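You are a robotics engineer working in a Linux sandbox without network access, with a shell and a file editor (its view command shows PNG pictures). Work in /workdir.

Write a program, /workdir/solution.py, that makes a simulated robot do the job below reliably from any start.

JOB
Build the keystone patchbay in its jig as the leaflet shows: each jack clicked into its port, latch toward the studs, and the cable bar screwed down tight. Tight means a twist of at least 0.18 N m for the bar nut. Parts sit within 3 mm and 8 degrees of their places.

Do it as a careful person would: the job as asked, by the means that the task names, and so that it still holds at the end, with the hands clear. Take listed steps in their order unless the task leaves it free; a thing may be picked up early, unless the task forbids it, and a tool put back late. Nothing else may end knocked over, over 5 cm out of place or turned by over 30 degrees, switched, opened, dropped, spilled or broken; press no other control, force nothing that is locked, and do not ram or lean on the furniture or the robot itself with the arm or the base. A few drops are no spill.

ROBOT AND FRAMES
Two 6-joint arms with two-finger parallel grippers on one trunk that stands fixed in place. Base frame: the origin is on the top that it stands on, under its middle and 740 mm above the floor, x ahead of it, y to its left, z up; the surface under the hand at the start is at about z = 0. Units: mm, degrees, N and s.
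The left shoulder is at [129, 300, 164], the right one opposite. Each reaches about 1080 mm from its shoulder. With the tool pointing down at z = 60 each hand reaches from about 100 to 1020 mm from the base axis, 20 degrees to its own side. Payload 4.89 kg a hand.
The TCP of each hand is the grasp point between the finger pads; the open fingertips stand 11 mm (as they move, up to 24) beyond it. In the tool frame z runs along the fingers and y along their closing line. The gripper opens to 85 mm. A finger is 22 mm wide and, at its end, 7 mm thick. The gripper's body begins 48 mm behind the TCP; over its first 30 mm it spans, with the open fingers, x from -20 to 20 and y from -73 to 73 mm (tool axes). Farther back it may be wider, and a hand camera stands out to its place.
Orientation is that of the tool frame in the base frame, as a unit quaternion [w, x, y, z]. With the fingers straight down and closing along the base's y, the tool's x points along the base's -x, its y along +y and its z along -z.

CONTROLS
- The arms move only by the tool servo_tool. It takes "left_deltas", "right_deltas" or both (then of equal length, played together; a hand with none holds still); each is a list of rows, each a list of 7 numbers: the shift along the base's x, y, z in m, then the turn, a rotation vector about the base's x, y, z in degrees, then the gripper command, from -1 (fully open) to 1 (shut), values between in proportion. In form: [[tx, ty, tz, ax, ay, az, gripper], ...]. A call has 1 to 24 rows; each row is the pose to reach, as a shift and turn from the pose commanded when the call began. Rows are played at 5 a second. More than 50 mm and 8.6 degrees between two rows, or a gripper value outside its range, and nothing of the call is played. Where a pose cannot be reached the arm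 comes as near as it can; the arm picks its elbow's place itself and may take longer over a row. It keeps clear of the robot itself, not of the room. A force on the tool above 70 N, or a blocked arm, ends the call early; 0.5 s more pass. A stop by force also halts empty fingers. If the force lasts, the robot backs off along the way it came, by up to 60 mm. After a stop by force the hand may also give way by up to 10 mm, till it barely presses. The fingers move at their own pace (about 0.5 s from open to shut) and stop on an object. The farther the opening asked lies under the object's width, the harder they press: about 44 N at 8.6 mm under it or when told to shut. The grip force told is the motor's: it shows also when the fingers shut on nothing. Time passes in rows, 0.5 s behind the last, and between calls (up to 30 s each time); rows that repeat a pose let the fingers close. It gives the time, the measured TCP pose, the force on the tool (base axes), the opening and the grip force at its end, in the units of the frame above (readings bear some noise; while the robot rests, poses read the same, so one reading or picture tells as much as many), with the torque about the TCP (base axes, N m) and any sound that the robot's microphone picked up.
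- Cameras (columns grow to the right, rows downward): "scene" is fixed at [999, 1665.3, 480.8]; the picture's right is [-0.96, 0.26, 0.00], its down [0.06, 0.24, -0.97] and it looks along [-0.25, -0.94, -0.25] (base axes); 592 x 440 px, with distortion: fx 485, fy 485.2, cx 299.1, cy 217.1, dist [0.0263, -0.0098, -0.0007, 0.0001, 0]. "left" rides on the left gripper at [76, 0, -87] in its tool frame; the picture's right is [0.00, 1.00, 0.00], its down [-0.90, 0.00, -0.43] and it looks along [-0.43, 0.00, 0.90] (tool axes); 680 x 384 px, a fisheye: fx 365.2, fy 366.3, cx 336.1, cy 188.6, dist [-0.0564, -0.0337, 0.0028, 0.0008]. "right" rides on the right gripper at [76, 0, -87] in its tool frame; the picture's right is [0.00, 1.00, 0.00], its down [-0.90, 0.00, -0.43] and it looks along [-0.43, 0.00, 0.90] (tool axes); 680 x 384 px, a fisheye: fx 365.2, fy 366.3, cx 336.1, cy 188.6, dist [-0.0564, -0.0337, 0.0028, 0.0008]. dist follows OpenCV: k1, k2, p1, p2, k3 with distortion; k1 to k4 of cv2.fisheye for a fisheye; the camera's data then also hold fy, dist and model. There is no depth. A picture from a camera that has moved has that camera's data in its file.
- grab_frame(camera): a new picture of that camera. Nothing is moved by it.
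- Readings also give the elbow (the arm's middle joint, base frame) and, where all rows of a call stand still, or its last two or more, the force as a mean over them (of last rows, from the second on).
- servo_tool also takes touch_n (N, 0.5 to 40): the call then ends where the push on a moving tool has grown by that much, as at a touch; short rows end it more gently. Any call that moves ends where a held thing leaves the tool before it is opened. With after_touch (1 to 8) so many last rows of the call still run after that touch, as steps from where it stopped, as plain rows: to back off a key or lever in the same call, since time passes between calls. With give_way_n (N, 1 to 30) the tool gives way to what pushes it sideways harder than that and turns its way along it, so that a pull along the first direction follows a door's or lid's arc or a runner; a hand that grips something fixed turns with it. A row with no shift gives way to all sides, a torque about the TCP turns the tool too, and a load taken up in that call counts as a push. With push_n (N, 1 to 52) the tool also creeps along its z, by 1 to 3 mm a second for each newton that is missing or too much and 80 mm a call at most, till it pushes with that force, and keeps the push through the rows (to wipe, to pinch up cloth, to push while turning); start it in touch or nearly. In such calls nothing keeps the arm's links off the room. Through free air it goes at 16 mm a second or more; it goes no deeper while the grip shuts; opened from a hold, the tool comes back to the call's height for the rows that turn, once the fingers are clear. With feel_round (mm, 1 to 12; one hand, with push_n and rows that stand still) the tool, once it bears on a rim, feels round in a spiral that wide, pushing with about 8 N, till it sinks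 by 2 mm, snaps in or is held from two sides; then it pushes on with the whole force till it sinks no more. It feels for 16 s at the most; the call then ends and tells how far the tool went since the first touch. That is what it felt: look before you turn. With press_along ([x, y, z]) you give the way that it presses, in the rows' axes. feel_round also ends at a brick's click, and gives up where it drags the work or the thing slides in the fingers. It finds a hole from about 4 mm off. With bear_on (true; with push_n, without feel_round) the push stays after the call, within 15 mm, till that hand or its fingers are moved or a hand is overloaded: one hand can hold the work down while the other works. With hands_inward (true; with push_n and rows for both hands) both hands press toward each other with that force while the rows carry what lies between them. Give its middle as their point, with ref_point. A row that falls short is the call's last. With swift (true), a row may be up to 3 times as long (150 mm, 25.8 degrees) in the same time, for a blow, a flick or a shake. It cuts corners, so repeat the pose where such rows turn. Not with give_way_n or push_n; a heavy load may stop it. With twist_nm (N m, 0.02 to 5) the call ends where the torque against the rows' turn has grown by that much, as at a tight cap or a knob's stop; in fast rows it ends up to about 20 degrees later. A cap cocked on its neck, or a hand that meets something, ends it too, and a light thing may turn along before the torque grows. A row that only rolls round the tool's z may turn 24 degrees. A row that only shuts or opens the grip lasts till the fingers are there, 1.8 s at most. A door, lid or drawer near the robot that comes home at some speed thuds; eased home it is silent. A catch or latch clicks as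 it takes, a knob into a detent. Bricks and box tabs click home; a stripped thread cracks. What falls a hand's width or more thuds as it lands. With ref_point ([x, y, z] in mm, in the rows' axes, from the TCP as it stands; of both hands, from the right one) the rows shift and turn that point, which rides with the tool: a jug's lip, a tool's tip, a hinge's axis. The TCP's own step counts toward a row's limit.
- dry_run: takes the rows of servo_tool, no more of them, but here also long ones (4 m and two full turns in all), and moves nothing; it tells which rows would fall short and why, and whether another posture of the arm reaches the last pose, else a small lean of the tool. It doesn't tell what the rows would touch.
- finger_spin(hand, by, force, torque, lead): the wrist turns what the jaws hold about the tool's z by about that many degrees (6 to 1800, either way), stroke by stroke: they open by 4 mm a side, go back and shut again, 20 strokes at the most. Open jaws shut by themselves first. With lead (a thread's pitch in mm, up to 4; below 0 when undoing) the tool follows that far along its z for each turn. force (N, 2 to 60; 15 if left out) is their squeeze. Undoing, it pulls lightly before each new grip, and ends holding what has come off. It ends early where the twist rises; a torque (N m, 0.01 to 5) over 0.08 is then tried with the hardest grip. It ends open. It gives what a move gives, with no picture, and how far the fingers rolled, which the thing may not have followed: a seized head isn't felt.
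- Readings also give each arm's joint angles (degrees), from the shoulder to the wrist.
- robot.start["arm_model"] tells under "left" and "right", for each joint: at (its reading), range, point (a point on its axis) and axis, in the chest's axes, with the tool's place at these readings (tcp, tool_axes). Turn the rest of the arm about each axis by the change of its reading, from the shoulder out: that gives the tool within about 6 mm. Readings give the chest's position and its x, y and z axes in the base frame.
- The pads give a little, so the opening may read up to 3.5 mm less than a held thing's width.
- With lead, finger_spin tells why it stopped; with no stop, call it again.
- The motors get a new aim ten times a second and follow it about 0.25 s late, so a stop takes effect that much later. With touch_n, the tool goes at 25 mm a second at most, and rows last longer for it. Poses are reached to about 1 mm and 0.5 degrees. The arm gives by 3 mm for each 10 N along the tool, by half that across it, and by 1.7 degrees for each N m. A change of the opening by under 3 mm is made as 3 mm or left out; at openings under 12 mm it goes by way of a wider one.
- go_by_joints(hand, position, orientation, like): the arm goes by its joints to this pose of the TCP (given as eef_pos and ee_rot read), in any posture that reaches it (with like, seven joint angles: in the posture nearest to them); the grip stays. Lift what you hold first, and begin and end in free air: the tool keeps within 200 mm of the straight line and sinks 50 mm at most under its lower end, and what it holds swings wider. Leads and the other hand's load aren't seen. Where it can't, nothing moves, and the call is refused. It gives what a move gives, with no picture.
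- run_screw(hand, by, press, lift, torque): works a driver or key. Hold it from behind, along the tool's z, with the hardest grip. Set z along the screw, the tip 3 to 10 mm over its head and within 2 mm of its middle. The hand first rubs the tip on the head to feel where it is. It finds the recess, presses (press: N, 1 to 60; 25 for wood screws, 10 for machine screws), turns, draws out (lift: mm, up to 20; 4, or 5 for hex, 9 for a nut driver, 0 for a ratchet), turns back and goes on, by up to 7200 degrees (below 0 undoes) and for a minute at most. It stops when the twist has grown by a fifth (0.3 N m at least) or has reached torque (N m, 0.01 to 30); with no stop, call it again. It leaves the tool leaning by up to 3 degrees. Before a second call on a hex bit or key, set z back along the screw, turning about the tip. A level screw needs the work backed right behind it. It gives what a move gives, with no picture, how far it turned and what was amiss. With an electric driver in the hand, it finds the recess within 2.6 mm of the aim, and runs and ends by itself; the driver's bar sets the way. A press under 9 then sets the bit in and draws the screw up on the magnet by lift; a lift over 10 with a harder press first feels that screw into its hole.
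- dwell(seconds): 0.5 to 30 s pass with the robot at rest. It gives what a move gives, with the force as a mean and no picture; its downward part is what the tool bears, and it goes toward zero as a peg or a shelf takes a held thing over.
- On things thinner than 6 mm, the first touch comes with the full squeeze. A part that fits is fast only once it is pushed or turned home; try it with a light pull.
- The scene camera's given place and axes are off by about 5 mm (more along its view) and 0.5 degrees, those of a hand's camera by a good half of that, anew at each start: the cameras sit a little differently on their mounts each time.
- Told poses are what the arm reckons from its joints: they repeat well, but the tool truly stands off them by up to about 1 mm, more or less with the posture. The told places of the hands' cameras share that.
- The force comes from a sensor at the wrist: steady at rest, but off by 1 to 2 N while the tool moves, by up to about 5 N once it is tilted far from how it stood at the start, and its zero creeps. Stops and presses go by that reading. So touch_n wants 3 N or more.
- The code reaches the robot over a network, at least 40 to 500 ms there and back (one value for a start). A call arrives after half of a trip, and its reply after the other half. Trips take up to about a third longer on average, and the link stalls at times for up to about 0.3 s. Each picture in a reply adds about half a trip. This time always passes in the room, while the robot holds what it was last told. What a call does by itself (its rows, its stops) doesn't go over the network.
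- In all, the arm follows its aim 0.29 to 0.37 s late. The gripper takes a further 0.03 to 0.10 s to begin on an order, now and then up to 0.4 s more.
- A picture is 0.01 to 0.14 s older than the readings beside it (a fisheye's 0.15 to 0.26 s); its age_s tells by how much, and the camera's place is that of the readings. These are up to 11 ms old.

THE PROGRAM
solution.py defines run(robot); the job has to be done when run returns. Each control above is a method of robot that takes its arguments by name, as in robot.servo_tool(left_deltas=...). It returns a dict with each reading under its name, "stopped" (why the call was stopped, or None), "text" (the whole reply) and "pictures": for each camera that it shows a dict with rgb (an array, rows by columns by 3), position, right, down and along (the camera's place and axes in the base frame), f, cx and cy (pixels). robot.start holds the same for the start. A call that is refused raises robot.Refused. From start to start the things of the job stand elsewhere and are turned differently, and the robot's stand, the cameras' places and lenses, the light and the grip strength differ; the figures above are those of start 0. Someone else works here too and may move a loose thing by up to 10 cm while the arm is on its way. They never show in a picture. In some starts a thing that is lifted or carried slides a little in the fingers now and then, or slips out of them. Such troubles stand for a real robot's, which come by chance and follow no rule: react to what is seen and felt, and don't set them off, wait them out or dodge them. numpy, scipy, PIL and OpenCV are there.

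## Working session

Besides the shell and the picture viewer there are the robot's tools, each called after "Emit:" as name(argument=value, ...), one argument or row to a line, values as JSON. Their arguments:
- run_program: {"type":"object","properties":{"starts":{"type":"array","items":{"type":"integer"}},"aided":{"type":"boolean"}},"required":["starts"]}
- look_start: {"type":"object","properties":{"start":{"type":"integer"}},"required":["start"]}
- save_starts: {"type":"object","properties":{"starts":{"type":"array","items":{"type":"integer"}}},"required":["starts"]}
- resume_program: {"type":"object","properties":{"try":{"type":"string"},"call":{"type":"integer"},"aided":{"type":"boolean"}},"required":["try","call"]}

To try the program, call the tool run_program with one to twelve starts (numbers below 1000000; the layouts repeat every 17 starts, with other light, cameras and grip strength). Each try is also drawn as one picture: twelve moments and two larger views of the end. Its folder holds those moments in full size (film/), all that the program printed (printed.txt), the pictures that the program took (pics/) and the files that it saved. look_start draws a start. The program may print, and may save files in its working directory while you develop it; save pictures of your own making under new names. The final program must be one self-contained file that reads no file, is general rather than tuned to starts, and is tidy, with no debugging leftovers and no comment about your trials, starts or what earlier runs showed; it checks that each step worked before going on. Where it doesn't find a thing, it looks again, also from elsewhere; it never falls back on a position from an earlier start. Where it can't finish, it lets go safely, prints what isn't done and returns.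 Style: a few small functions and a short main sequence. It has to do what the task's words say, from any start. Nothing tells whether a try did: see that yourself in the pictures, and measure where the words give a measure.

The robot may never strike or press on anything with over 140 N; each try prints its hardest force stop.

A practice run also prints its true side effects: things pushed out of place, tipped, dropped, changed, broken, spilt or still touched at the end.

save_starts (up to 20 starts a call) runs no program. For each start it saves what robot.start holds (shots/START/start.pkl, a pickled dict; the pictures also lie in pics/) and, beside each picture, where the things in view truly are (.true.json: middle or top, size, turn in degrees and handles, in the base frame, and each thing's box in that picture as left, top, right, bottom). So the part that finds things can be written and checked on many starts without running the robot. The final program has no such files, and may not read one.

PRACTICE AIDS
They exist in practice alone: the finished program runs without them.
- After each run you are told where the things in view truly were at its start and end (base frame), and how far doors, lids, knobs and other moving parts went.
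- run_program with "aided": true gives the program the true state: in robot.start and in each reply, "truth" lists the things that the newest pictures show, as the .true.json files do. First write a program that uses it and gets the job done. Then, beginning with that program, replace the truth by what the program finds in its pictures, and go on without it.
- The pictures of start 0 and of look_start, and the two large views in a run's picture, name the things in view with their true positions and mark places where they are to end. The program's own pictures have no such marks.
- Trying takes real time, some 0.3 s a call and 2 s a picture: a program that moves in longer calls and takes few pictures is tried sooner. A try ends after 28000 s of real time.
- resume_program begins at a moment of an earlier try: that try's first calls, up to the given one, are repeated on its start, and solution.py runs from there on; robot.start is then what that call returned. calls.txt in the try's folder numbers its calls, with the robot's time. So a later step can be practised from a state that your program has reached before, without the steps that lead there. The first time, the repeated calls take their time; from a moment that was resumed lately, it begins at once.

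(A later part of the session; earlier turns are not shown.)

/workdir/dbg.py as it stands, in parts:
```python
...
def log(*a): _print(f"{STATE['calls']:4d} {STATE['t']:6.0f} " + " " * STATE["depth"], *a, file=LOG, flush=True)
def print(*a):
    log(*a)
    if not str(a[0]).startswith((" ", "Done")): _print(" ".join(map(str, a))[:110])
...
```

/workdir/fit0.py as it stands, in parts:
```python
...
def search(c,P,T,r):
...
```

View /workdir/v/a.png

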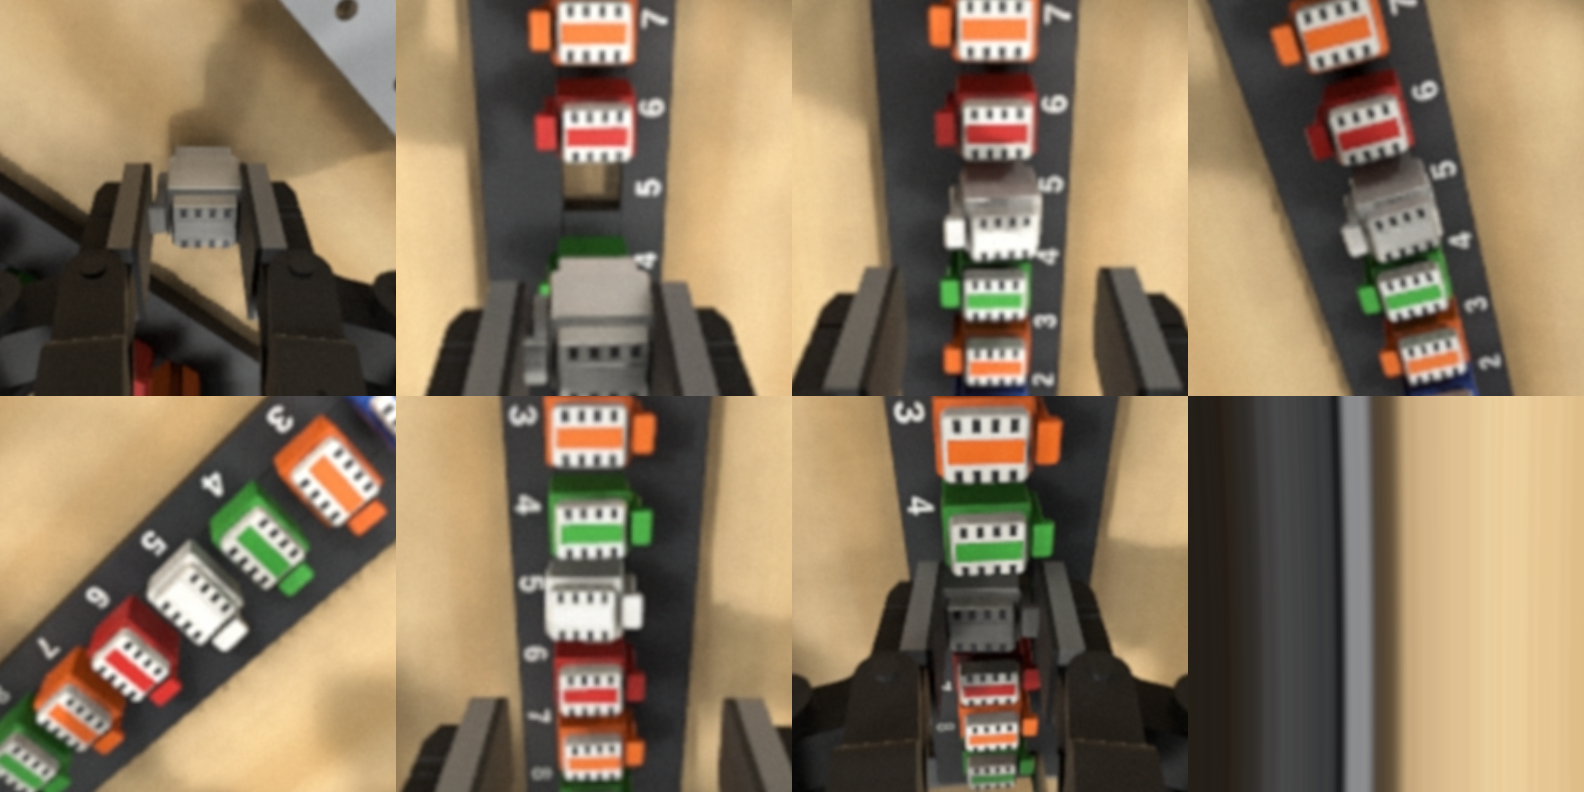

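View /workdir/v/b.png

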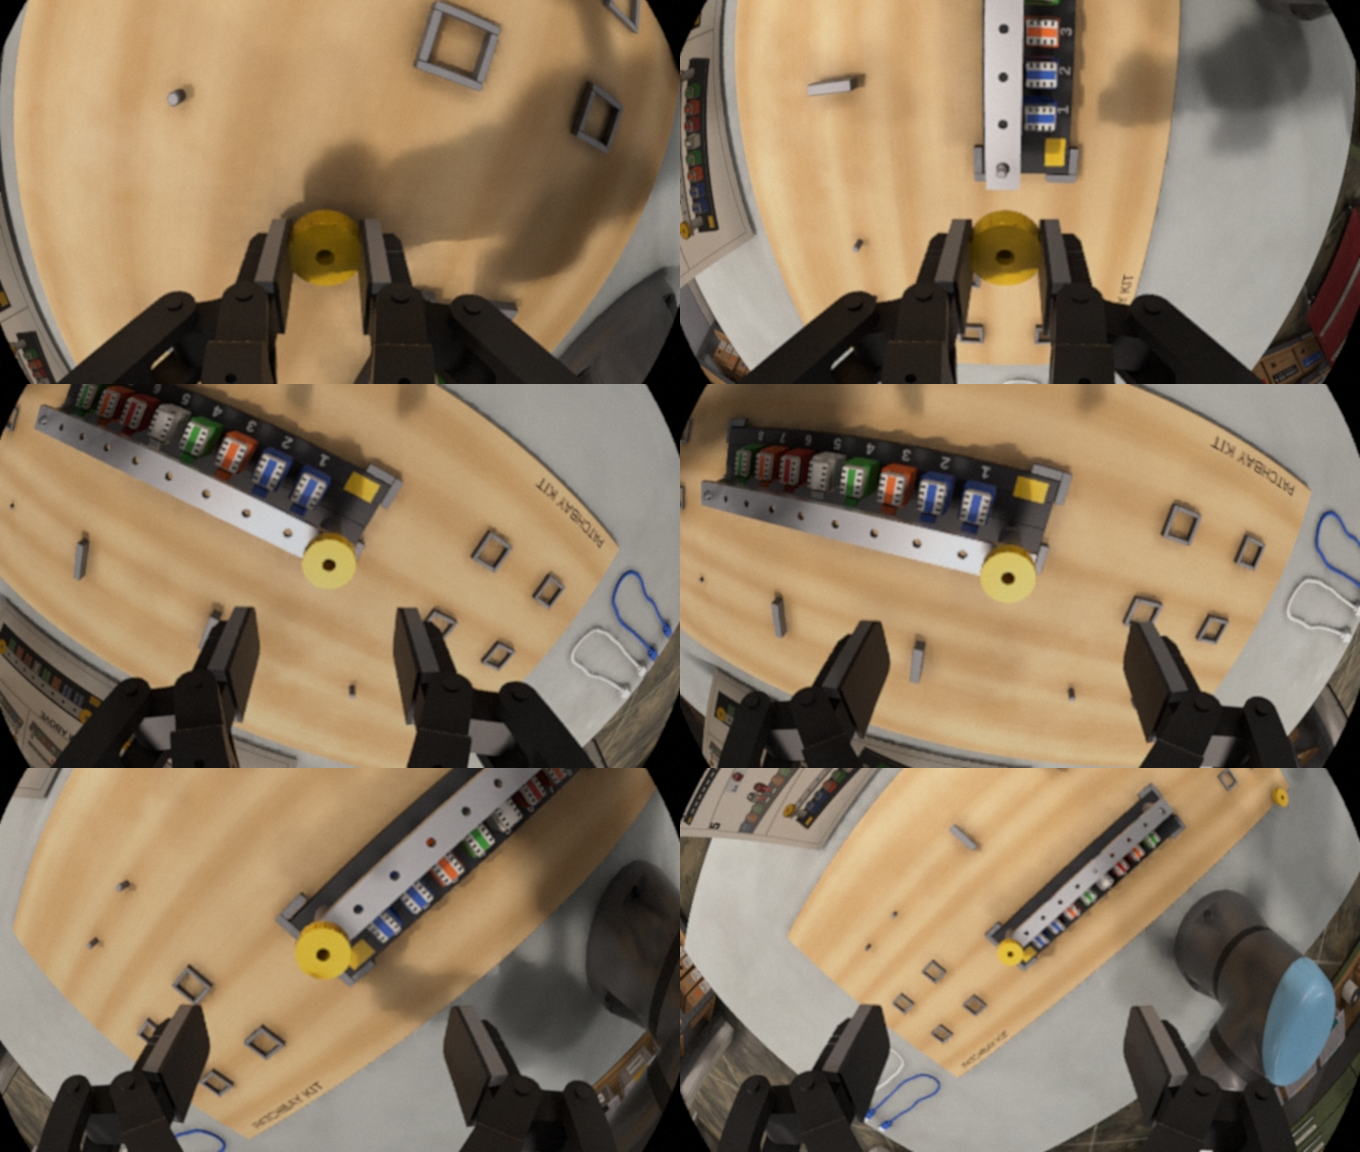

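```bash
cd /workdir; cat > st1.py <<'E'
import glob,re,sys,collections
for f in sorted(sum((glob.glob(f'runs/{p}*/log.txt') for p in sys.argv[1:]),[])):
    out=[];cur=[];arm=''
    for l in open(f):
        if 'LOCATE' in l: cur=[]; jack='jack' in l; name=l.split()[-1]
        if 'MOVE' in l: arm=l.split()[4][0].upper()
        m=re.search(r"servo_ \{'(touch_n|push_n)': (\d+)(.*?)\} z ([\d.]+) F \[.*, (.*?)\]",l)
        if m and jack and int(m[2]) in (5,22,34,38,50): cur.append(f"{m[2]}{'f'*('feel' in m[3])}@{m[4]}"+'!'*('snap' in l))
        if 'seated' in l and cur: cur.append('h'+re.findall(r'-?[\d.]+',l.split('[')[1])[2])
        if ('Done' in l or 'Trouble' in l) and cur: out.append(f"p{name}{arm}:"+' '.join(cur)); cur=[]
    print(f[5:16],' | '.join(out))
E
python3 st1.py 027 030 033
```

```text
027_start20 p1L:5@52.8 22@47.4! h-0.7 | p2L:5@55.0 22@54.0 34f@47.0! h0.3 | p3L:5@53.6 22@47.4! h-0.1 | p7R:5@54.7 22@48.9! h0.1 | p4R:5@53.2 22@46.8! h-0.6 | p8R:5@54.1 22@47.9! h0.3 | p6R:5@53.5 22@47.3! h-0.2 | p5R:5@53.8 22@47.2! h1.
027_start21 p1L:5@55.0 22@53.7 34f@41.4! h0.4
027_start22 p1L:5@56.5 22@54.3 34f@51.1 | p1L:5@54.3 22@47.7! h0. | p2R:5@53.5 22@47.0! h-0.3 | p3R:5@55.8 22@54.4 34f@41.1! h-0. | p7R:5@53.4 22@47.1! h-0.6 | p4R:5@54.0 22@47.4! h-0.3 | p8R:5@53.7 22@47.3! h-0. | p6R:5@54.0 22@47.6! h-0.8 | p5R:5@54.2 22@47.7! h0.3
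027_start23 p1L:5@54.1 22@50.3 38@41.4! h-0.2 | p2L:5@54.1 22@47.9! h-0.4 | p3L:5@54.0 22@47.6! h-0.1 | p7R:5@53.7 22@47.5! h-0.4 | p4R:5@53.6 22@47.6! h0.8 | p8R:5@54.8 22@48.9 38@47.8! h0.2 | p6R:5@53.7 22@47.0! h-0.4 | p5R:5@53.5 22@46.9! h1.2
030_start21 p1L:5@53.2 22@47.5! h-0.4 | p2R:5@54.8 22@54.1 34f@45.0! h0.4 | p3R:5@54.1 22@47.5! h0.2 | p4R:5@53.7 22@47.4! h0.1 | p8R:5@54.1 22@47.4! h-0.6 | p6R:5@54.5 22@47.6! h0.9 | p5R:5@53.0 22@47.2! h2.
030_start24 p1L:5@53.2 22@47.6! h-0.5 | p2R:5@54.0 22@47.4! h-0.4 | p3R:5@54.5 22@48.0! h-0.1 | p7R:5@53.5 22@47.6! h-0.8 | p6R:5@54.7 22@47.3! h-0.3 | p5R:5@53.8 22@47.5! h0.4
030_start25 p1L:5@53.9 22@47.9! h0.8 | p2L:5@54.0 22@48.0! h-0.1 | p3L:5@53.7 22@47.4! h-0. | p4R:5@55.5 22@47.1! h0.3 | p8R:5@53.3 22@47.5! h-0.5 | p6R:5@54.6 22@48.6! h1.4 | p5R:5@54.0 22@47.9! h1.3
030_start27 p1L:5@56.4 22@50.2! h-0.4 | p2R:5@53.6 22@47.5! h-0.1 | p3R:5@54.2 22@49.1! h1.2 | p7R:5@54.7 22@48.0! h-0.6 | p4R:5@55.7 22@47.3! h0.9 | p8R:5@53.8 22@48.6 38@46.4! h-0.2 | p6R:5@53.8 22@47.8! h0.3 | p5R:5@53.2 22@47.2! h2.3
033_start26 p1L:5@54.3 22@49.5 38@42.0! h-0.2 | p2L:5@53.5 22@47.5! h0. | p3R:5@53.8 22@47.5! h0. | p7R:5@54.0 22@47.8! h-0.5 | p4R:5@54.0 22@47.9! h1.1 | p8R:5@53.3 22@47.5! h0.6 | p6R:5@53.8 22@47.1! h1. | p5R:5@56.3 22@56.4 34f@51.3 38@43.5 50@40.6 h6.6 | p5R:22@50.6 38@47.2 50@41.9
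033_start34 p1L:5@53.0 22@47.2! h-0.2 | p2L:5@52.7 22@46.8! h-0.4 | p3R:5@56.7 22@50.9! h1.1 | p7R:5@54.0 22@47.3! h-0.3 | p4R:5@55.7 22@50.7 38@45.8! h1.3 | p8R:5@54.1 22@48.1! h-0.2 | p6R:5@54.4 22@49.2 38@47.4! h0.3 | p5R:5@54.1 22@47.6! h-1.5
033_start35 p1L:5@53.5 22@50.2 34f@45.1! h-0.5 | p2L:5@53.8 22@49.4! h-0.1 | p3R:5@53.7 22@47.3! h-0.2 | p7R:5@53.7 22@47.0! h-0.2 | p4R:5@53.6 22@47.1! h0.1 | p8R:5@54.0 22@47.2! h0.3 | p6R:5@53.3 22@47.3! h0.6 | p5R:5@53.4 22@47.1! h2.8
033_start36 p1L:5@56.3 22@50.7! h-0.3 | p2L:5@53.2 22@48.9 38@46.7! h-0.2 | p3R:5@54.3 22@47.4! h0.1 | p7R:5@54.5 22@47.9! h0.7 | p4R:5@55.6 22@50.0 38@47.8! h1.7 | p8R:5@54.1 22@47.3! h0.2 | p6R:5@53.9 22@47.5! h-0.8 | p5R:5@56.6 22@47.9! h0.2
033_start41 p1R:5@54.2 22@48.0! h0.7 | p2R:5@54.2 22@47.4! h0.5 | p3R:5@54.0 22@47.7! h-0.2 | p7R:5@53.8 22@47.7! h0.7 | p4R:5@53.4 22@47.2! h-0.7 | p8R:5@53.7 22@47.1! h-0.2 | p6R:5@53.9 22@47.5! h0.3 | p5R:5@53.5 22@47.4! h-0.8
033_start44 p1R:5@53.9 22@48.9! h0.2 | p2R:5@54.0 22@49.2 38@47.3! h0.1 | p3R:5@53.8 22@48.4! h-1.3 | p7R:5@53.4 22@47.4! h0.1 | p4R:5@53.2 22@46.9! h-0.4 | p8R:5@54.7 22@49.4 38@47.4! h0.5 | p6R:5@53.7 22@47.8! h-0.6 | p5R:5@55.8 22@55.9 34f@46.4! h1.5
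033_start45 p1L:5@55.3 22@49.8 38@41.7! h0. | p2L:5@53.1 22@47.5! h-0.1 | p3R:5@54.1 22@47.8! h0.4 | p7R:5@53.4 22@47.5! h0. | p4R:5@53.7 22@47.0! h-0.3 | p8R:5@53.6 22@48.4! h-0.4 | p6R:5@53.5 22@47.9! h1.7 | p5R:5@52.8 22@46.8! h-1.2
033_start46 p1L:5@53.3 22@47.8! h-0.1 | p2L:5@54.0 22@49.7 38@40.6! h-0.1 | p3R:5@54.2 22@48.3! h0.9 | p7R:5@53.9 22@47.0! h0.8 | p4R:5@53.5 22@47.4! h0.4 | p8R:5@53.7 22@46.8! h0.9 | p6R:5@54.3 22@47.5! h0.1 | p5R:5@54.4 22@47.7! h1.8
```

```bash
cd /workdir; ls; wc -l src/*; cat build.sh; cat src/i_skills.py
```

```text
__pycache__
build.sh
cal.pkl
cal0.pkl
cam.py
cols.pkl
crop1.py
dbg.py
dev.py
drops.py
ex1.py
ex10.py
ex11.py
ex12.py
ex2.py
ex3.py
ex4.py
ex5.py
ex6.py
ex7.py
ex8.py
ex9.py
ex_common.py
ex_head.py
fit0.pkl
fit0.py
g1.py
g2.py
inj.py
kin0.py
lab.pkl
lay.pkl
lay.py
layouts.txt
lg.sh
mkresume.py
mont.py
n1.py
n2.py
o1.py
pics
r1.py
r2.py
r3.py
r4.py
r5.py
r6.py
r7.py
r8.py
res.py
res0.pkl
res0_old.pkl
res1.pkl
res1_old.pkl
runs
s1.py
s2.py
s3.py
s4.py
s5.py
shots
solution.py
src
src_v1
src_v2
src_v3
st1.py
start0
t1.py
t10.py
t2.py
t3.py
t4.py
t5.py
t50.txt
t51.txt
t5s.py
t6.py
t7.py
t8.py
t9.py
t_cal.py
t_col.py
t_dry.py
t_find.py
t_fk.py
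t_h.py
t_jack.py
t_kin.py
t_plan.py
t_prof.py
t_spot.py
t_v.py
tp0.txt
tp0n.txt
tp1.txt
tp1n.txt
v
   94 src/a_geometry.py
  117 src/b_models.py
  166 src/c_vision.py
  245 src/d_arm.py
  159 src/e_cell.py
   96 src/f_panel.py
  296 src/g_parts.py
  190 src/h_plan.py
  195 src/i_skills.py
   86 src/j_job.py
 1644 total
#!/bin/bash
# usage: build.sh [experiment file]  - concatenates the sources (and an experiment) into solution.py
cd /workdir; cat src/*.py $@ > solution.py; python3 -m py_compile solution.py


# ---------------------------------------------------------------- handling

PANEL_PLAY = 1.5, 1.5, 1e-3, 1e-3, 1e-3, 0.3
IN_THE_FINGERS = 3, 3, 1e-3, 1e-3, 1e-3, 1
UP_AND_DOWN = 0.1, 0.1, 5, 1e-3, 1e-3, 1e-3
PITCH, MOST_STROKES, TIGHT = 1.0, 26, 0.35


def check_grip(arm):
    if abs(arm.gap + 1 - arm.part.kind.width(arm.grasp)) > 3.5:
        raise Trouble(f"the {arm.part} is not in the fingers as it should be")


def seen_at(cell, part, pose, shot, give, axes=np.eye(3)):
    """The pose near a given one at which a shot shows a part, as far as it may give along these axes."""
    for scale in (1, 2.4):
        patches = part_patches(cell, part, pose, [shot], scale)
        pose, _ = refine(part.kind.shape, pose, patches, holding(give, axes) + part.kind.sameness(pose))
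    return pose


def seen_panel(cell, shot, extra=()):
    """How the panel stands off its usual place, as seen from close by."""
    scene = [(part.kind.shape, part.pose) for part in cell.parts if part.fitted] + list(extra)
    panel, _ = refine(PANEL, cell.panel, panel_patches(cell, shot, 1.6, scene), holding(PANEL_PLAY))
    return panel @ inverse(cell.panel)


def approach(cell, move):
    """Bring the open hand over a part, and make sure of the way onward."""
    part, arm = move.part, move.arm
    hover, *then = visits(part.kind, move.start @ move.grasp, False)
    with cell.trying(arm, then[0]):
        cell.go(arm, hover, move.opening, then)
    hover, *then = visits(part.kind, move.end @ move.grasp, move.final)
    with cell.trying(arm, then[0]):
        cell.way(arm, arm.solve(hover), part.kind.width(move.grasp), then)


def reach_for(cell, part, seat):
    """Get a hand ready for the best next move that the robot can carry out."""
    for _ in range(12):
        move = next_move(cell, part, seat)
        with contextlib.suppress(Trouble):
            approach(cell, move)
            return move
    raise Trouble(f"no hand gets to the {part}")


def last_look(cell, move):
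    """See from the waiting hand just where the part is now."""
    part = move.part
    part.pose = seen_at(cell, part, move.start, cell.shoot(move.arm), ON_THE_FLAT)
    distance, angle = apart(part.pose, move.start)
    if distance > 4 or angle > 8:
        cell.shunned.append((move.arm, move.start @ move.grasp))
        part.examined = False
        raise Trouble(f"the {part} is no longer where it was")


def take(cell, move):
    """Grip a part, and see how it sits in the fingers."""
    part, arm, tool = move.part, move.arm, move.part.pose @ move.grasp
    with cell.trying(arm, tool):
        arm.move(shift(z=38) @ tool)
        if arm.lower(tool, touch=6, slow=6, beyond=0) > 2.5:
            raise Trouble(f"the fingers met something on their way to the {part}")
        arm.grip(0)
        arm.part, arm.grasp = part, move.grasp
        cell.parts.remove(part)
        check_grip(arm)
    pose = shift(z=part.pose[2, 3] - arm.held()[2, 3]) @ arm.held()
    if move.final:
        pose = seen_at(cell, part, pose, cell.shoot(arm), IN_THE_FINGERS, arm.pose[:3, :3])
    arm.grasp = inverse(pose) @ arm.pose


def let_go(cell, arm, slack=SLACK):
    """Open the fingers and draw the hand up. What it held is noted as the first thing to look for."""
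    if arm.part:
        part, pose, arm.part = arm.part, arm.held(), None
        part.pose = pose if arm.gap > 5 else part.kind.lowered(pose, ground_level(cell, pose[:3, 3]))
        part.score, part.examined = np.inf, False
        cell.parts.append(part)
    arm.grip(min(max(arm.opening, arm.gap + slack - 2), 85))
    arm.rise(HOVER)


def carry_over(cell, arm, place):
    """Lift the part in the hand and take it to above a place."""
    arm.rise(HOVER)
    cell.go(arm, shift(z=HOVER) @ place @ arm.grasp)


def set_down(cell, arm, place, slack=SLACK):
    carry_over(cell, arm, place)
    with cell.trying(arm, place @ arm.grasp):
        arm.move(shift(z=22) @ place @ arm.grasp)
        arm.lower(place @ arm.grasp, touch=4, beyond=5)
    let_go(cell, arm, slack)


def line_up(cell, arm, seat, place):
    """Carry the part over its seat and line it up by a picture from there; the pose that it is to have."""
    if engaged(cell, seat, arm.held()):
        return shift(z=place[2, 3] - arm.held()[2, 3]) @ arm.held()
    carry_over(cell, arm, place)
    check_grip(arm)
    shot = cell.shoot(arm)
    slide = apart(arm.held(), seen_at(cell, arm.part, arm.held(), shot, IN_THE_FINGERS, arm.pose[:3, :3]))
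    if slide[0] > 1.3 or slide[1] > 3:
        raise Trouble(f"the {arm.part} has slid in the fingers")
    place = seen_panel(cell, shot, [(seat.kind.shape, arm.held())]) @ place
    for rise in (10, 4):
        arm.move(shift(z=seat.entry + rise) @ place @ arm.grasp, pace=20)
    return place


def feel_for_hole(arm, tool, newtons):
    """Feel round under a push; what the robot told. The tool pose is moved to a hole found, else the hand back to it."""
    told = arm.push(newtons, feel_round=3)
    if "it sank" in told or "snap" in told:
        tool[:2, 3] = arm.pose[:2, 3]
    else:
        arm.servo([shift(z=arm.pose[2, 3] - tool[2, 3]) @ tool] * 3)
    return told


def click_in(cell, arm, seat, place):
    """Push a jack into its port until it snaps, harder each time, and feel for the port if it stays on the rim."""
    tool = place @ arm.grasp
    if arm.pose[2, 3] - tool[2, 3] > seat.entry:
        arm.lower(shift(z=seat.entry) @ tool, touch=5, beyond=5)
    for newtons in (22, 38):
        height = arm.lower(shift(z=-OVERTRAVEL) @ tool, touch=newtons, slow=30, beyond=0, pace=2) - OVERTRAVEL
        if "snap" in arm.reply["text"] or height > 3 and "snap" in feel_for_hole(arm, tool, newtons + 12):
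            return
        if not engaged(cell, seat, arm.held()):
            raise Trouble("the jack did not find its port")
    if "snap" not in arm.push(50) and arm.pose[2, 3] - tool[2, 3] > 1.5:
        raise Trouble("the jack did not snap in")


def slide_on(cell, arm, seat, place):
    """Lower a part over its studs, and feel for them if it lands on their tips."""
    tool = place @ arm.grasp
    for _ in range(3):
        if arm.pose[2, 3] - tool[2, 3] > seat.entry - 4:
            arm.lower(shift(z=seat.entry) @ tool, touch=7, beyond=7)
        if arm.pose[2, 3] - tool[2, 3] < seat.entry - 4 and arm.lower(tool, touch=10) < 2.5:
            return
        feel_for_hole(arm, tool, 10)
    raise Trouble(f"the {arm.part} did not go down over the stud")


def screw_down(cell, arm, seat, place):
    """Start a nut on its stud, run it down stroke by stroke and tighten it."""
    def rolled(roll, lift=0.0):
        return nudged(place, np.array([0, 0, height + lift, 0, 0, -roll])) @ arm.grasp

    height, rolls = arm.held()[2, 3] - place[2, 3], np.linspace(-STROKE, STROKE, 7)
    width, started = NUT.width(arm.grasp), engaged(cell, seat, arm.held())
    if not started:
        arm.follow([rolled(roll) for roll in np.linspace(0, -STROKE, 10)])
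        height += arm.lower(rolled(-STROKE, -6), touch=4) - 7.5
    for stroke in range(MOST_STROKES):
        if stroke or started:
            arm.servo([arm.aim] * 2 + [rolled(roll) for roll in rolls[5 if stroke else 2::-1]], width + 10)
            arm.servo([arm.aim] * 2, width - 5)
            check_grip(arm)
        if arm.servo([rolled(roll, -(roll + STROKE) / 360 * PITCH) for roll in rolls[1:]], twist_nm=0.2):
            break
        height -= 2 * STROKE / 360 * PITCH
    check_grip(arm)
    for _ in range(3):
        arm.read(cell.robot.finger_spin(hand=arm.name, by=180, force=20, torque=TIGHT, lead=PITCH))
        arm.aim, arm.opening = arm.pose, arm.gap
        if "rose to the torque" in arm.reply["text"]:
            return
    raise Trouble("the nut did not come tight")


def check_seated(cell, arm, part, place):
    """Look from above whether a part has stayed all the way down in its seat."""
    shot, part.pose = cell.shoot(arm), place
    expected = seen_panel(cell, shot, [(part.kind.shape, place)]) @ place
    patches = part_patches(cell, part, expected, [shot], 2)
    seen, _ = min((refine(part.kind.shape, shift(z=height) @ expected, patches, holding(UP_AND_DOWN))
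                   for height in (0, 3, 6)), key=lambda fit: fit[1])
    share = Search(cell, part, [shot], 2).match(seen)[2]
    print("   seated", step_between(expected, seen), round(share, 2))
    if seen[2, 3] - expected[2, 3] > 3.5 or share < 0.15:
        raise Trouble(f"the {part} is not seen in its seat")
```

```bash
cd /workdir; cat src/j_job.py; cat src/d_arm.py
```

```text
# ---------------------------------------------------------------- the job

def seats():
    """The leaflet's steps in their order. A seat's entry is how far above it the part first engages."""
    for colour, port in (("blue", 1), ("blue", 2), ("orange", 3), ("orange", 7), ("green", 4), ("green", 8),
                         ("red", 6), ("white", 5)):
        pose = shift(*PORTS[port], BOARD_TOP + 0.7) @ shift(*JACK.middle)
        yield Seat(f"the {colour} jack in port {port}", JACK, colour, pose, 8.2, click_in)
    for number, stud in enumerate(STUDS, 1):
        yield Seat(f"the spacer on stud {number}", SPACER, "steel", shift(*stud, 34), STUD_TOP - 17, slide_on)
    yield Seat("the cable bar on the spacers", BAR, "white", shift(0, STUDS[0][1], 53.5), STUD_TOP - 51, slide_on)
    for number, stud in enumerate(STUDS, 1):
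        yield Seat(f"the nut on stud {number}", NUT, "yellow", shift(*stud, 63.5), 8, screw_down)


def fit(cell, move, seat):
    """Fit the part in the hand to its seat. One that was found there has been seen in it already."""
    found_there = engaged(cell, seat, move.start)
    seat.fit(cell, move.arm, seat, line_up(cell, move.arm, seat, move.end))
    let_go(cell, move.arm)
    if not found_there:
        check_seated(cell, move.arm, move.part, move.end)
    move.part.pose, move.part.fitted, move.part.examined = move.end, True, True


def recover(cell, move, seat):
    """After a trouble: put back what the hand has lifted, unless that has entered its seat, and get the hand clear."""
    arm = move.arm
    with contextlib.suppress(Trouble):
        if arm.part and arm.gap > 5 and apart(arm.held(), move.start)[0] > 10 and not engaged(cell, seat, arm.held()):
            return set_down(cell, arm, move.start, move.opening - arm.gap)
    with contextlib.suppress(Trouble):
        if arm.part or arm.pose[2, 3] < 90:
            let_go(cell, arm, move.opening - move.part.kind.width(move.grasp))


def advance(cell, seat):
    """Make one move toward filling a seat; whether it is then filled."""
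    move = reach_for(cell, locate(cell, seat), seat)
    try:
        last_look(cell, move)
        take(cell, move)
        if move.final:
            fit(cell, move, seat)
        else:
            set_down(cell, move.arm, move.end)
    except Trouble:
        recover(cell, move, seat)
        raise
    return move.final


def install(cell, seat):
    """Fill a seat, with new tries after troubles; whether that worked."""
    troubles = 0
    for _ in range(30):
        try:
            if advance(cell, seat):
                return True
        except Trouble as trouble:
            print(f"Trouble with {seat.name}: {trouble}.")
            troubles += 1
            if troubles > 9:
                break
    return False


def build(cell, to_do):
    while to_do and install(cell, to_do[0]):
        print(f"Done: {to_do.pop(0).name}.")
    cell.park(cell.arms[0])


def run(robot):
    cell, to_do = Cell(robot), list(seats())
    try:
        get_bearings(cell)
        cell.parts.append(Part(BAR, "white", cell.panel @ shift(0, 130, REST_TOP + BAR.half[2])))
        survey(cell)
        build(cell, to_do)
    except Trouble as trouble:
        print(f"Trouble: {trouble}.")
    if to_do:
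        print("Not done: " + ", ".join(seat.name for seat in to_do) + ".")


# ---------------------------------------------------------------- clearances

class Trouble(Exception):
    """A step did not go as planned."""


@functools.lru_cache(None)
def hand_balls(gap):
    """Balls (x, y, z, radius in the tool frame) that cover the fingers, the gripper and its camera."""
    tip, half = fingertip(gap), gap / 2
    knuckle, crank = np.array([half + 25, tip - 45]), np.array([57 + gap / 14, -62 - gap / 4])
    finger = [(x, half + 3.5, tip - 3, 3.5) for x in (-8, -3, 3, 8)]
    finger += [(x, half + 6.5, tip - back, 6.5) for x in (-5, 5) for back in (12, 20, 28, 36)]
    finger += [(x, *(knuckle + (crank - knuckle) * t), 9) for x in (-5, 5) for t in (0, 1 / 3, 2 / 3, 1)]
    finger += [(x, y, z, 10) for x in (-10, 10) for y, z in ((half + 10, tip - 47), (half / 2 + 14, -55))]
    body = [(0, y, z, 22) for y in (-20, 20) for z in (-70, -88)] + [(0, 0, z, 42) for z in (-115, -138, -160)]
    camera = [(-42, 0, -92, 17), (-42, 0, -110, 17), (55, 0, -112, 14), (81, 0, -97, 22)]
    return np.vstack([finger, np.multiply(finger, (1, -1, 1, 1)), body, camera])


def placed(balls, pose):
    return np.c_[carry(pose, balls[:, :3]), balls[:, 3]]


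def rod_balls(rods):
    """Balls that stand in for rods, each given as two ends and a radius."""
    a, b, radius = (np.array(column) for column in zip(*rods))
    counts = (np.linalg.norm(b - a, axis=1) / radius).astype(int) + 2
    along = np.concatenate([np.arange(count) / (count - 1) for count in counts])[:, None]
    return np.c_[a.repeat(counts, 0) + along * (b - a).repeat(counts, 0), radius.repeat(counts)]


def rod_distance(balls, rods):
    """The least gap between any ball and any rod."""
    a, b, radius = (np.array(column) for column in zip(*rods))
    offset, span = balls.T[:3, None] - a.T[..., None], (b - a).T[..., None]
    along = np.clip(sum(offset * span) / sum(span * span), 0, 1)
    return (np.sqrt(sum((offset - along * span) ** 2)) - radius[:, None] - balls[:, 3]).min()


class Room:
    """Boxes to keep clear of, each given as a pose and two opposite corners."""

    def __init__(self, boxes):
        boxes = [(inverse(pose @ shift(*np.mean(corners, 0))), np.ptp(corners, axis=0) / 2)
                 for pose, corners in boxes]
        self.into, self.half = (np.array(column) for column in zip(*boxes))

    def clearance(self, balls):
        """The least gap between any ball and any box."""
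        x, y, z = (np.abs(self.into[:, axis, :3] @ balls.T[:3] + self.into[:, axis, 3:]) - self.half[:, axis, None]
                   for axis in range(3))
        outside = np.sqrt(sum(np.maximum(beyond, 0) ** 2 for beyond in (x, y, z)))
        return (outside + np.minimum(np.maximum(np.maximum(x, y), z), 0) - balls[:, 3]).min()


# ---------------------------------------------------------------- arms

UPPER_ARM, FOREARM, WRIST_SIDE, WRIST_LINK, TOOL_LENGTH = 425, 392, 134, 100, 242
TRUNK = [(np.array([0, 0, 0]), np.array([0, 0, 90]), 55), (np.array([0, 0, 90]), np.array([-110, 0, 850]), 28)]
SELF_MARGIN, LINK_MARGIN = 28, 35


def line(start, goal, pace=40.0):
    """Poses on the straight way to a goal, at most pace mm apart."""
    step = step_between(start, goal)
    count = int(max(np.linalg.norm(step[:3]) / pace, np.linalg.norm(step[3:]) / 7)) + 1
    return [nudged(start, step * (i + 1) / count) for i in range(count)]


def pointing(point, yaw, lean=0.0):
    """A tool pose at a point: fingers down, camera on the side opposite yaw, leaning to that side."""
    return shift(*point) @ turn(Z, yaw) @ turn(Y, 180 - lean)


class Arm:
    """One arm: its kinematics, its last readings and its moves."""

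    def __init__(self, robot, name):
        self.robot, self.name, self.side = robot, name, 1 if name == "left" else -1
        model = robot.start["arm_model"][name]
        self.shoulder = np.add(robot.start["chest position"], model["point"][0])
        self.limits = np.delete(model["range"], 2, 0) + (2, -2)
        self.mount_error, self.wood = np.eye(4), None
        self.opening, self.part, self.grasp = 85.0, None, None
        self.read(robot.start)
        self.aim, self.tare = self.pose, self.force

    def read(self, reply):
        w, x, y, z = reply[self.name + "_ee_rot"]
        self.pose = frame(Rotation.from_quat([x, y, z, w]).as_matrix(), reply[self.name + "_eef_pos"])
        self.joints = np.delete(reply[self.name + "_joint angles"], 2)
        self.gap = reply[self.name + "_finger_gap"]
        self.force = np.array(reply[self.name + "_wrist_force"], float)
        self.reply = reply

    def held(self):
        """The pose of the part in the hand."""
        return self.pose @ inverse(self.grasp)

    def balls(self, gap):
        """Balls in the tool frame that cover the hand and what it holds."""
        load = [placed(self.part.kind.balls(), inverse(self.grasp))] if self.part else []
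        return np.vstack([hand_balls(round(gap)), *load])

    def solve(self, pose):
        """Joint angles for a tool pose, elbow up and wrist outward, or None."""
        along = pose[:3, 2]
        wrist = pose[:3, 3] - TOOL_LENGTH * along - self.shoulder
        radius = np.hypot(wrist[0], wrist[1])
        if radius < WRIST_SIDE + 5:
            return None
        swing = np.arctan2(wrist[1], wrist[0]) + self.side * np.arcsin(WRIST_SIDE / radius)
        out, left = np.array([np.cos(swing), np.sin(swing), 0]), np.array([-np.sin(swing), np.cos(swing), 0])
        link = unit(np.array([-along[2] * left[1], along[2] * left[0], along @ out]))
        reach, rise = (wrist - WRIST_LINK * link) @ np.array([out, Z]).T
        cosine = (reach ** 2 + rise ** 2 - UPPER_ARM ** 2 - FOREARM ** 2) / (2 * UPPER_ARM * FOREARM)
        if abs(cosine) > 1:
            return None
        elbow = np.arccos(cosine)
        lift = np.arctan2(reach, rise) - np.arctan2(FOREARM * np.sin(elbow), UPPER_ARM + FOREARM * cosine)
        joints = np.degrees([-self.side * swing, lift, elbow, lift + elbow + np.arctan2(link[2], link @ out),
                             np.arccos(-self.side * along @ left),
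                             np.arctan2(-self.side * link @ pose[:3, 1], -link @ pose[:3, 0])])
        fits = (joints > self.limits[:, 0]).all() and (joints < self.limits[:, 1]).all()
        return joints if fits and joints[2] > 15 and 20 < joints[4] < 160 else None

    def skeleton(self, joints):
        """The tool pose for these joint angles, and the links as rods (end, end, radius)."""
        swing, lift, elbow, pitch, yaw, roll = np.radians(joints)
        out = np.array([np.cos(swing), -self.side * np.sin(swing), 0])
        inward = self.side * np.array([out[1], -out[0], 0])
        bend = self.shoulder + UPPER_ARM * (np.sin(lift) * out + np.cos(lift) * Z)
        end = bend + FOREARM * (np.sin(lift + elbow) * out + np.cos(lift + elbow) * Z)
        dip = lift + elbow - pitch
        link, up = np.cos(dip) * out - np.sin(dip) * Z, np.sin(dip) * out + np.cos(dip) * Z
        along = np.cos(yaw) * inward - np.sin(yaw) * up
        knuckle = end + WRIST_SIDE * inward
        wrist = knuckle + WRIST_LINK * link
        across = self.side * (np.sin(yaw) * inward + np.cos(yaw) * up)
        axes = [self.side * np.sin(roll) * across - np.cos(roll) * link,
                -self.side * np.sin(roll) * link - np.cos(roll) * across, along]
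        rods = [(self.shoulder * (1, 1, 0), self.shoulder + 8 * Z, 77),
                (self.shoulder + 38 * inward, self.shoulder + 158 * inward, 56),
                (self.shoulder + 138 * inward, bend + 138 * inward, 50),
                (bend + 27 * inward, bend + 147 * inward, 57),
                (bend + 7 * inward, end + 7 * inward, 36),
                (end - 13 * inward, knuckle, 44),
                (knuckle - 10 * link, wrist + 10 * link, 44),
                (wrist - 20 * along, wrist + 80 * along, 44)]
        return frame(np.array(axes).T, wrist + TOOL_LENGTH * along), rods

    def clearances(self, joints, hand, room, other):
        """How far the arm with these hand balls stays from the robot (the other arm as rods) and from the room."""
        pose, rods = self.skeleton(joints)
        hand, wrist = placed(hand, pose), rod_balls(rods[5:])
        whole = np.vstack([hand, wrist, rod_balls(rods[2:5])])
        robot = min(rod_distance(hand, rods[:5]), rod_distance(wrist, rods[:3]), rod_distance(whole, other))
        robot = min(robot - SELF_MARGIN, rod_distance(whole, TRUNK))
        whole[len(hand):, 3] += LINK_MARGIN
        return np.array([robot, room.clearance(whole)])

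    def swing(self, start, goal):
        """Joint angles on the way from start to goal, close enough together to be rows."""
        count = 1
        while True:
            path = np.linspace(start, goal, count + 1)
            poses = [self.skeleton(joints)[0] for joints in path]
            excess = max(np.max(np.divide(apart(a, b), (42, 7.2))) for a, b in zip(poses, poses[1:]))
            if excess <= 1:
                return list(path[1:])
            count = int(count * excess) + 1

    def rows(self, poses):
        """The rows for these poses; their turns grow steadily, also past half a turn."""
        rows, last = [], np.zeros(3)
        for pose in poses:
            step = step_between(self.aim, pose)
            other_way = step[3:] * (1 - 360 / max(np.linalg.norm(step[3:]), 1e-6))
            last = min(step[3:], other_way, key=lambda spin: np.linalg.norm(spin - last))
            rows.append([*(step[:3] / 1000), *last, 1 - self.opening / 42.5])
        return rows

    def rehearse(self, poses):
        """Whether the robot finds all of these poses in reach, one after the other."""
        rows = self.rows(poses)
        picks = np.linspace(0, len(rows) - 1, min(len(rows), 24)).round().astype(int)
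        try:
            return "fall short" not in self.robot.dry_run(**{self.name + "_deltas": [rows[i] for i in picks]})["text"]
        except self.robot.Refused:
            return False

    def servo(self, poses, opening=None, **options):
        """One call through these tool poses; the reason if it was stopped."""
        self.opening = self.opening if opening is None else opening
        self.read(self.robot.servo_tool(**{self.name + "_deltas": self.rows(poses)}, **options))
        astray = self.reply["stopped"] or "push_n" in options or apart(self.pose, poses[-1])[0] > 15
        self.aim = self.pose if astray else poses[-1]
        return self.reply["stopped"]

    def follow(self, poses, opening=None):
        """Run through tool poses in free air."""
        for first in range(0, len(poses), 22):
            stretch = poses[first:first + 22]
            stopped = self.servo(stretch + stretch[-1:], opening)
            error = step_between(stretch[-1], self.pose)
            self.aim = nudged(stretch[-1], error * (0.25 if np.abs(error).max() < 1.5 else 1))
            if stopped or np.abs(error).max() > 5:
                raise Trouble(f"the {self.name} arm did not get through: {stopped or 'it fell short'}")
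        self.tare = self.force

    def move(self, goal, opening=None, pace=40.0):
        self.follow(line(self.aim, goal, pace), opening)

    def lower(self, goal, touch, slow=5.0, beyond=3.0, pace=1.3):
        """Go down to a pose, the last mm slowly, until the hand touches; how far above the pose it ends."""
        near = shift(z=slow) @ goal
        path = line(self.aim, near, 15) if self.aim[2, 3] > near[2, 3] + 2 else []
        path += line(path[-1] if path else self.aim, shift(z=-beyond) @ goal, pace)
        stopped = self.servo(path, touch_n=touch)
        if stopped and "as was asked" not in stopped:
            raise Trouble(f"the {self.name} arm was {stopped}")
        return self.pose[2, 3] - goal[2, 3]

    def push(self, newtons, **options):
        """Push down with a force, then take the load off again; what the robot told of the push."""
        self.servo([self.aim] * 6, push_n=newtons, **options)
        told = self.reply["text"]
        for _ in range(5):
            if self.force[2] - self.tare[2] > 3:
                self.servo([shift(z=0.27 * (self.force[2] - self.tare[2])) @ self.aim] * 4)
        self.aim = self.pose
        return told

    def grip(self, opening):
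        self.servo([self.aim] * 3, opening)

    def rise(self, height):
        """Go straight up from where the hand has been in touch with things."""
        stopped = self.servo(line(self.aim, shift(z=height) @ self.aim, 20) + [shift(z=height) @ self.aim])
        self.aim, self.tare = self.pose, self.force
        if stopped:
            raise Trouble(f"the {self.name} arm was {stopped}")
```

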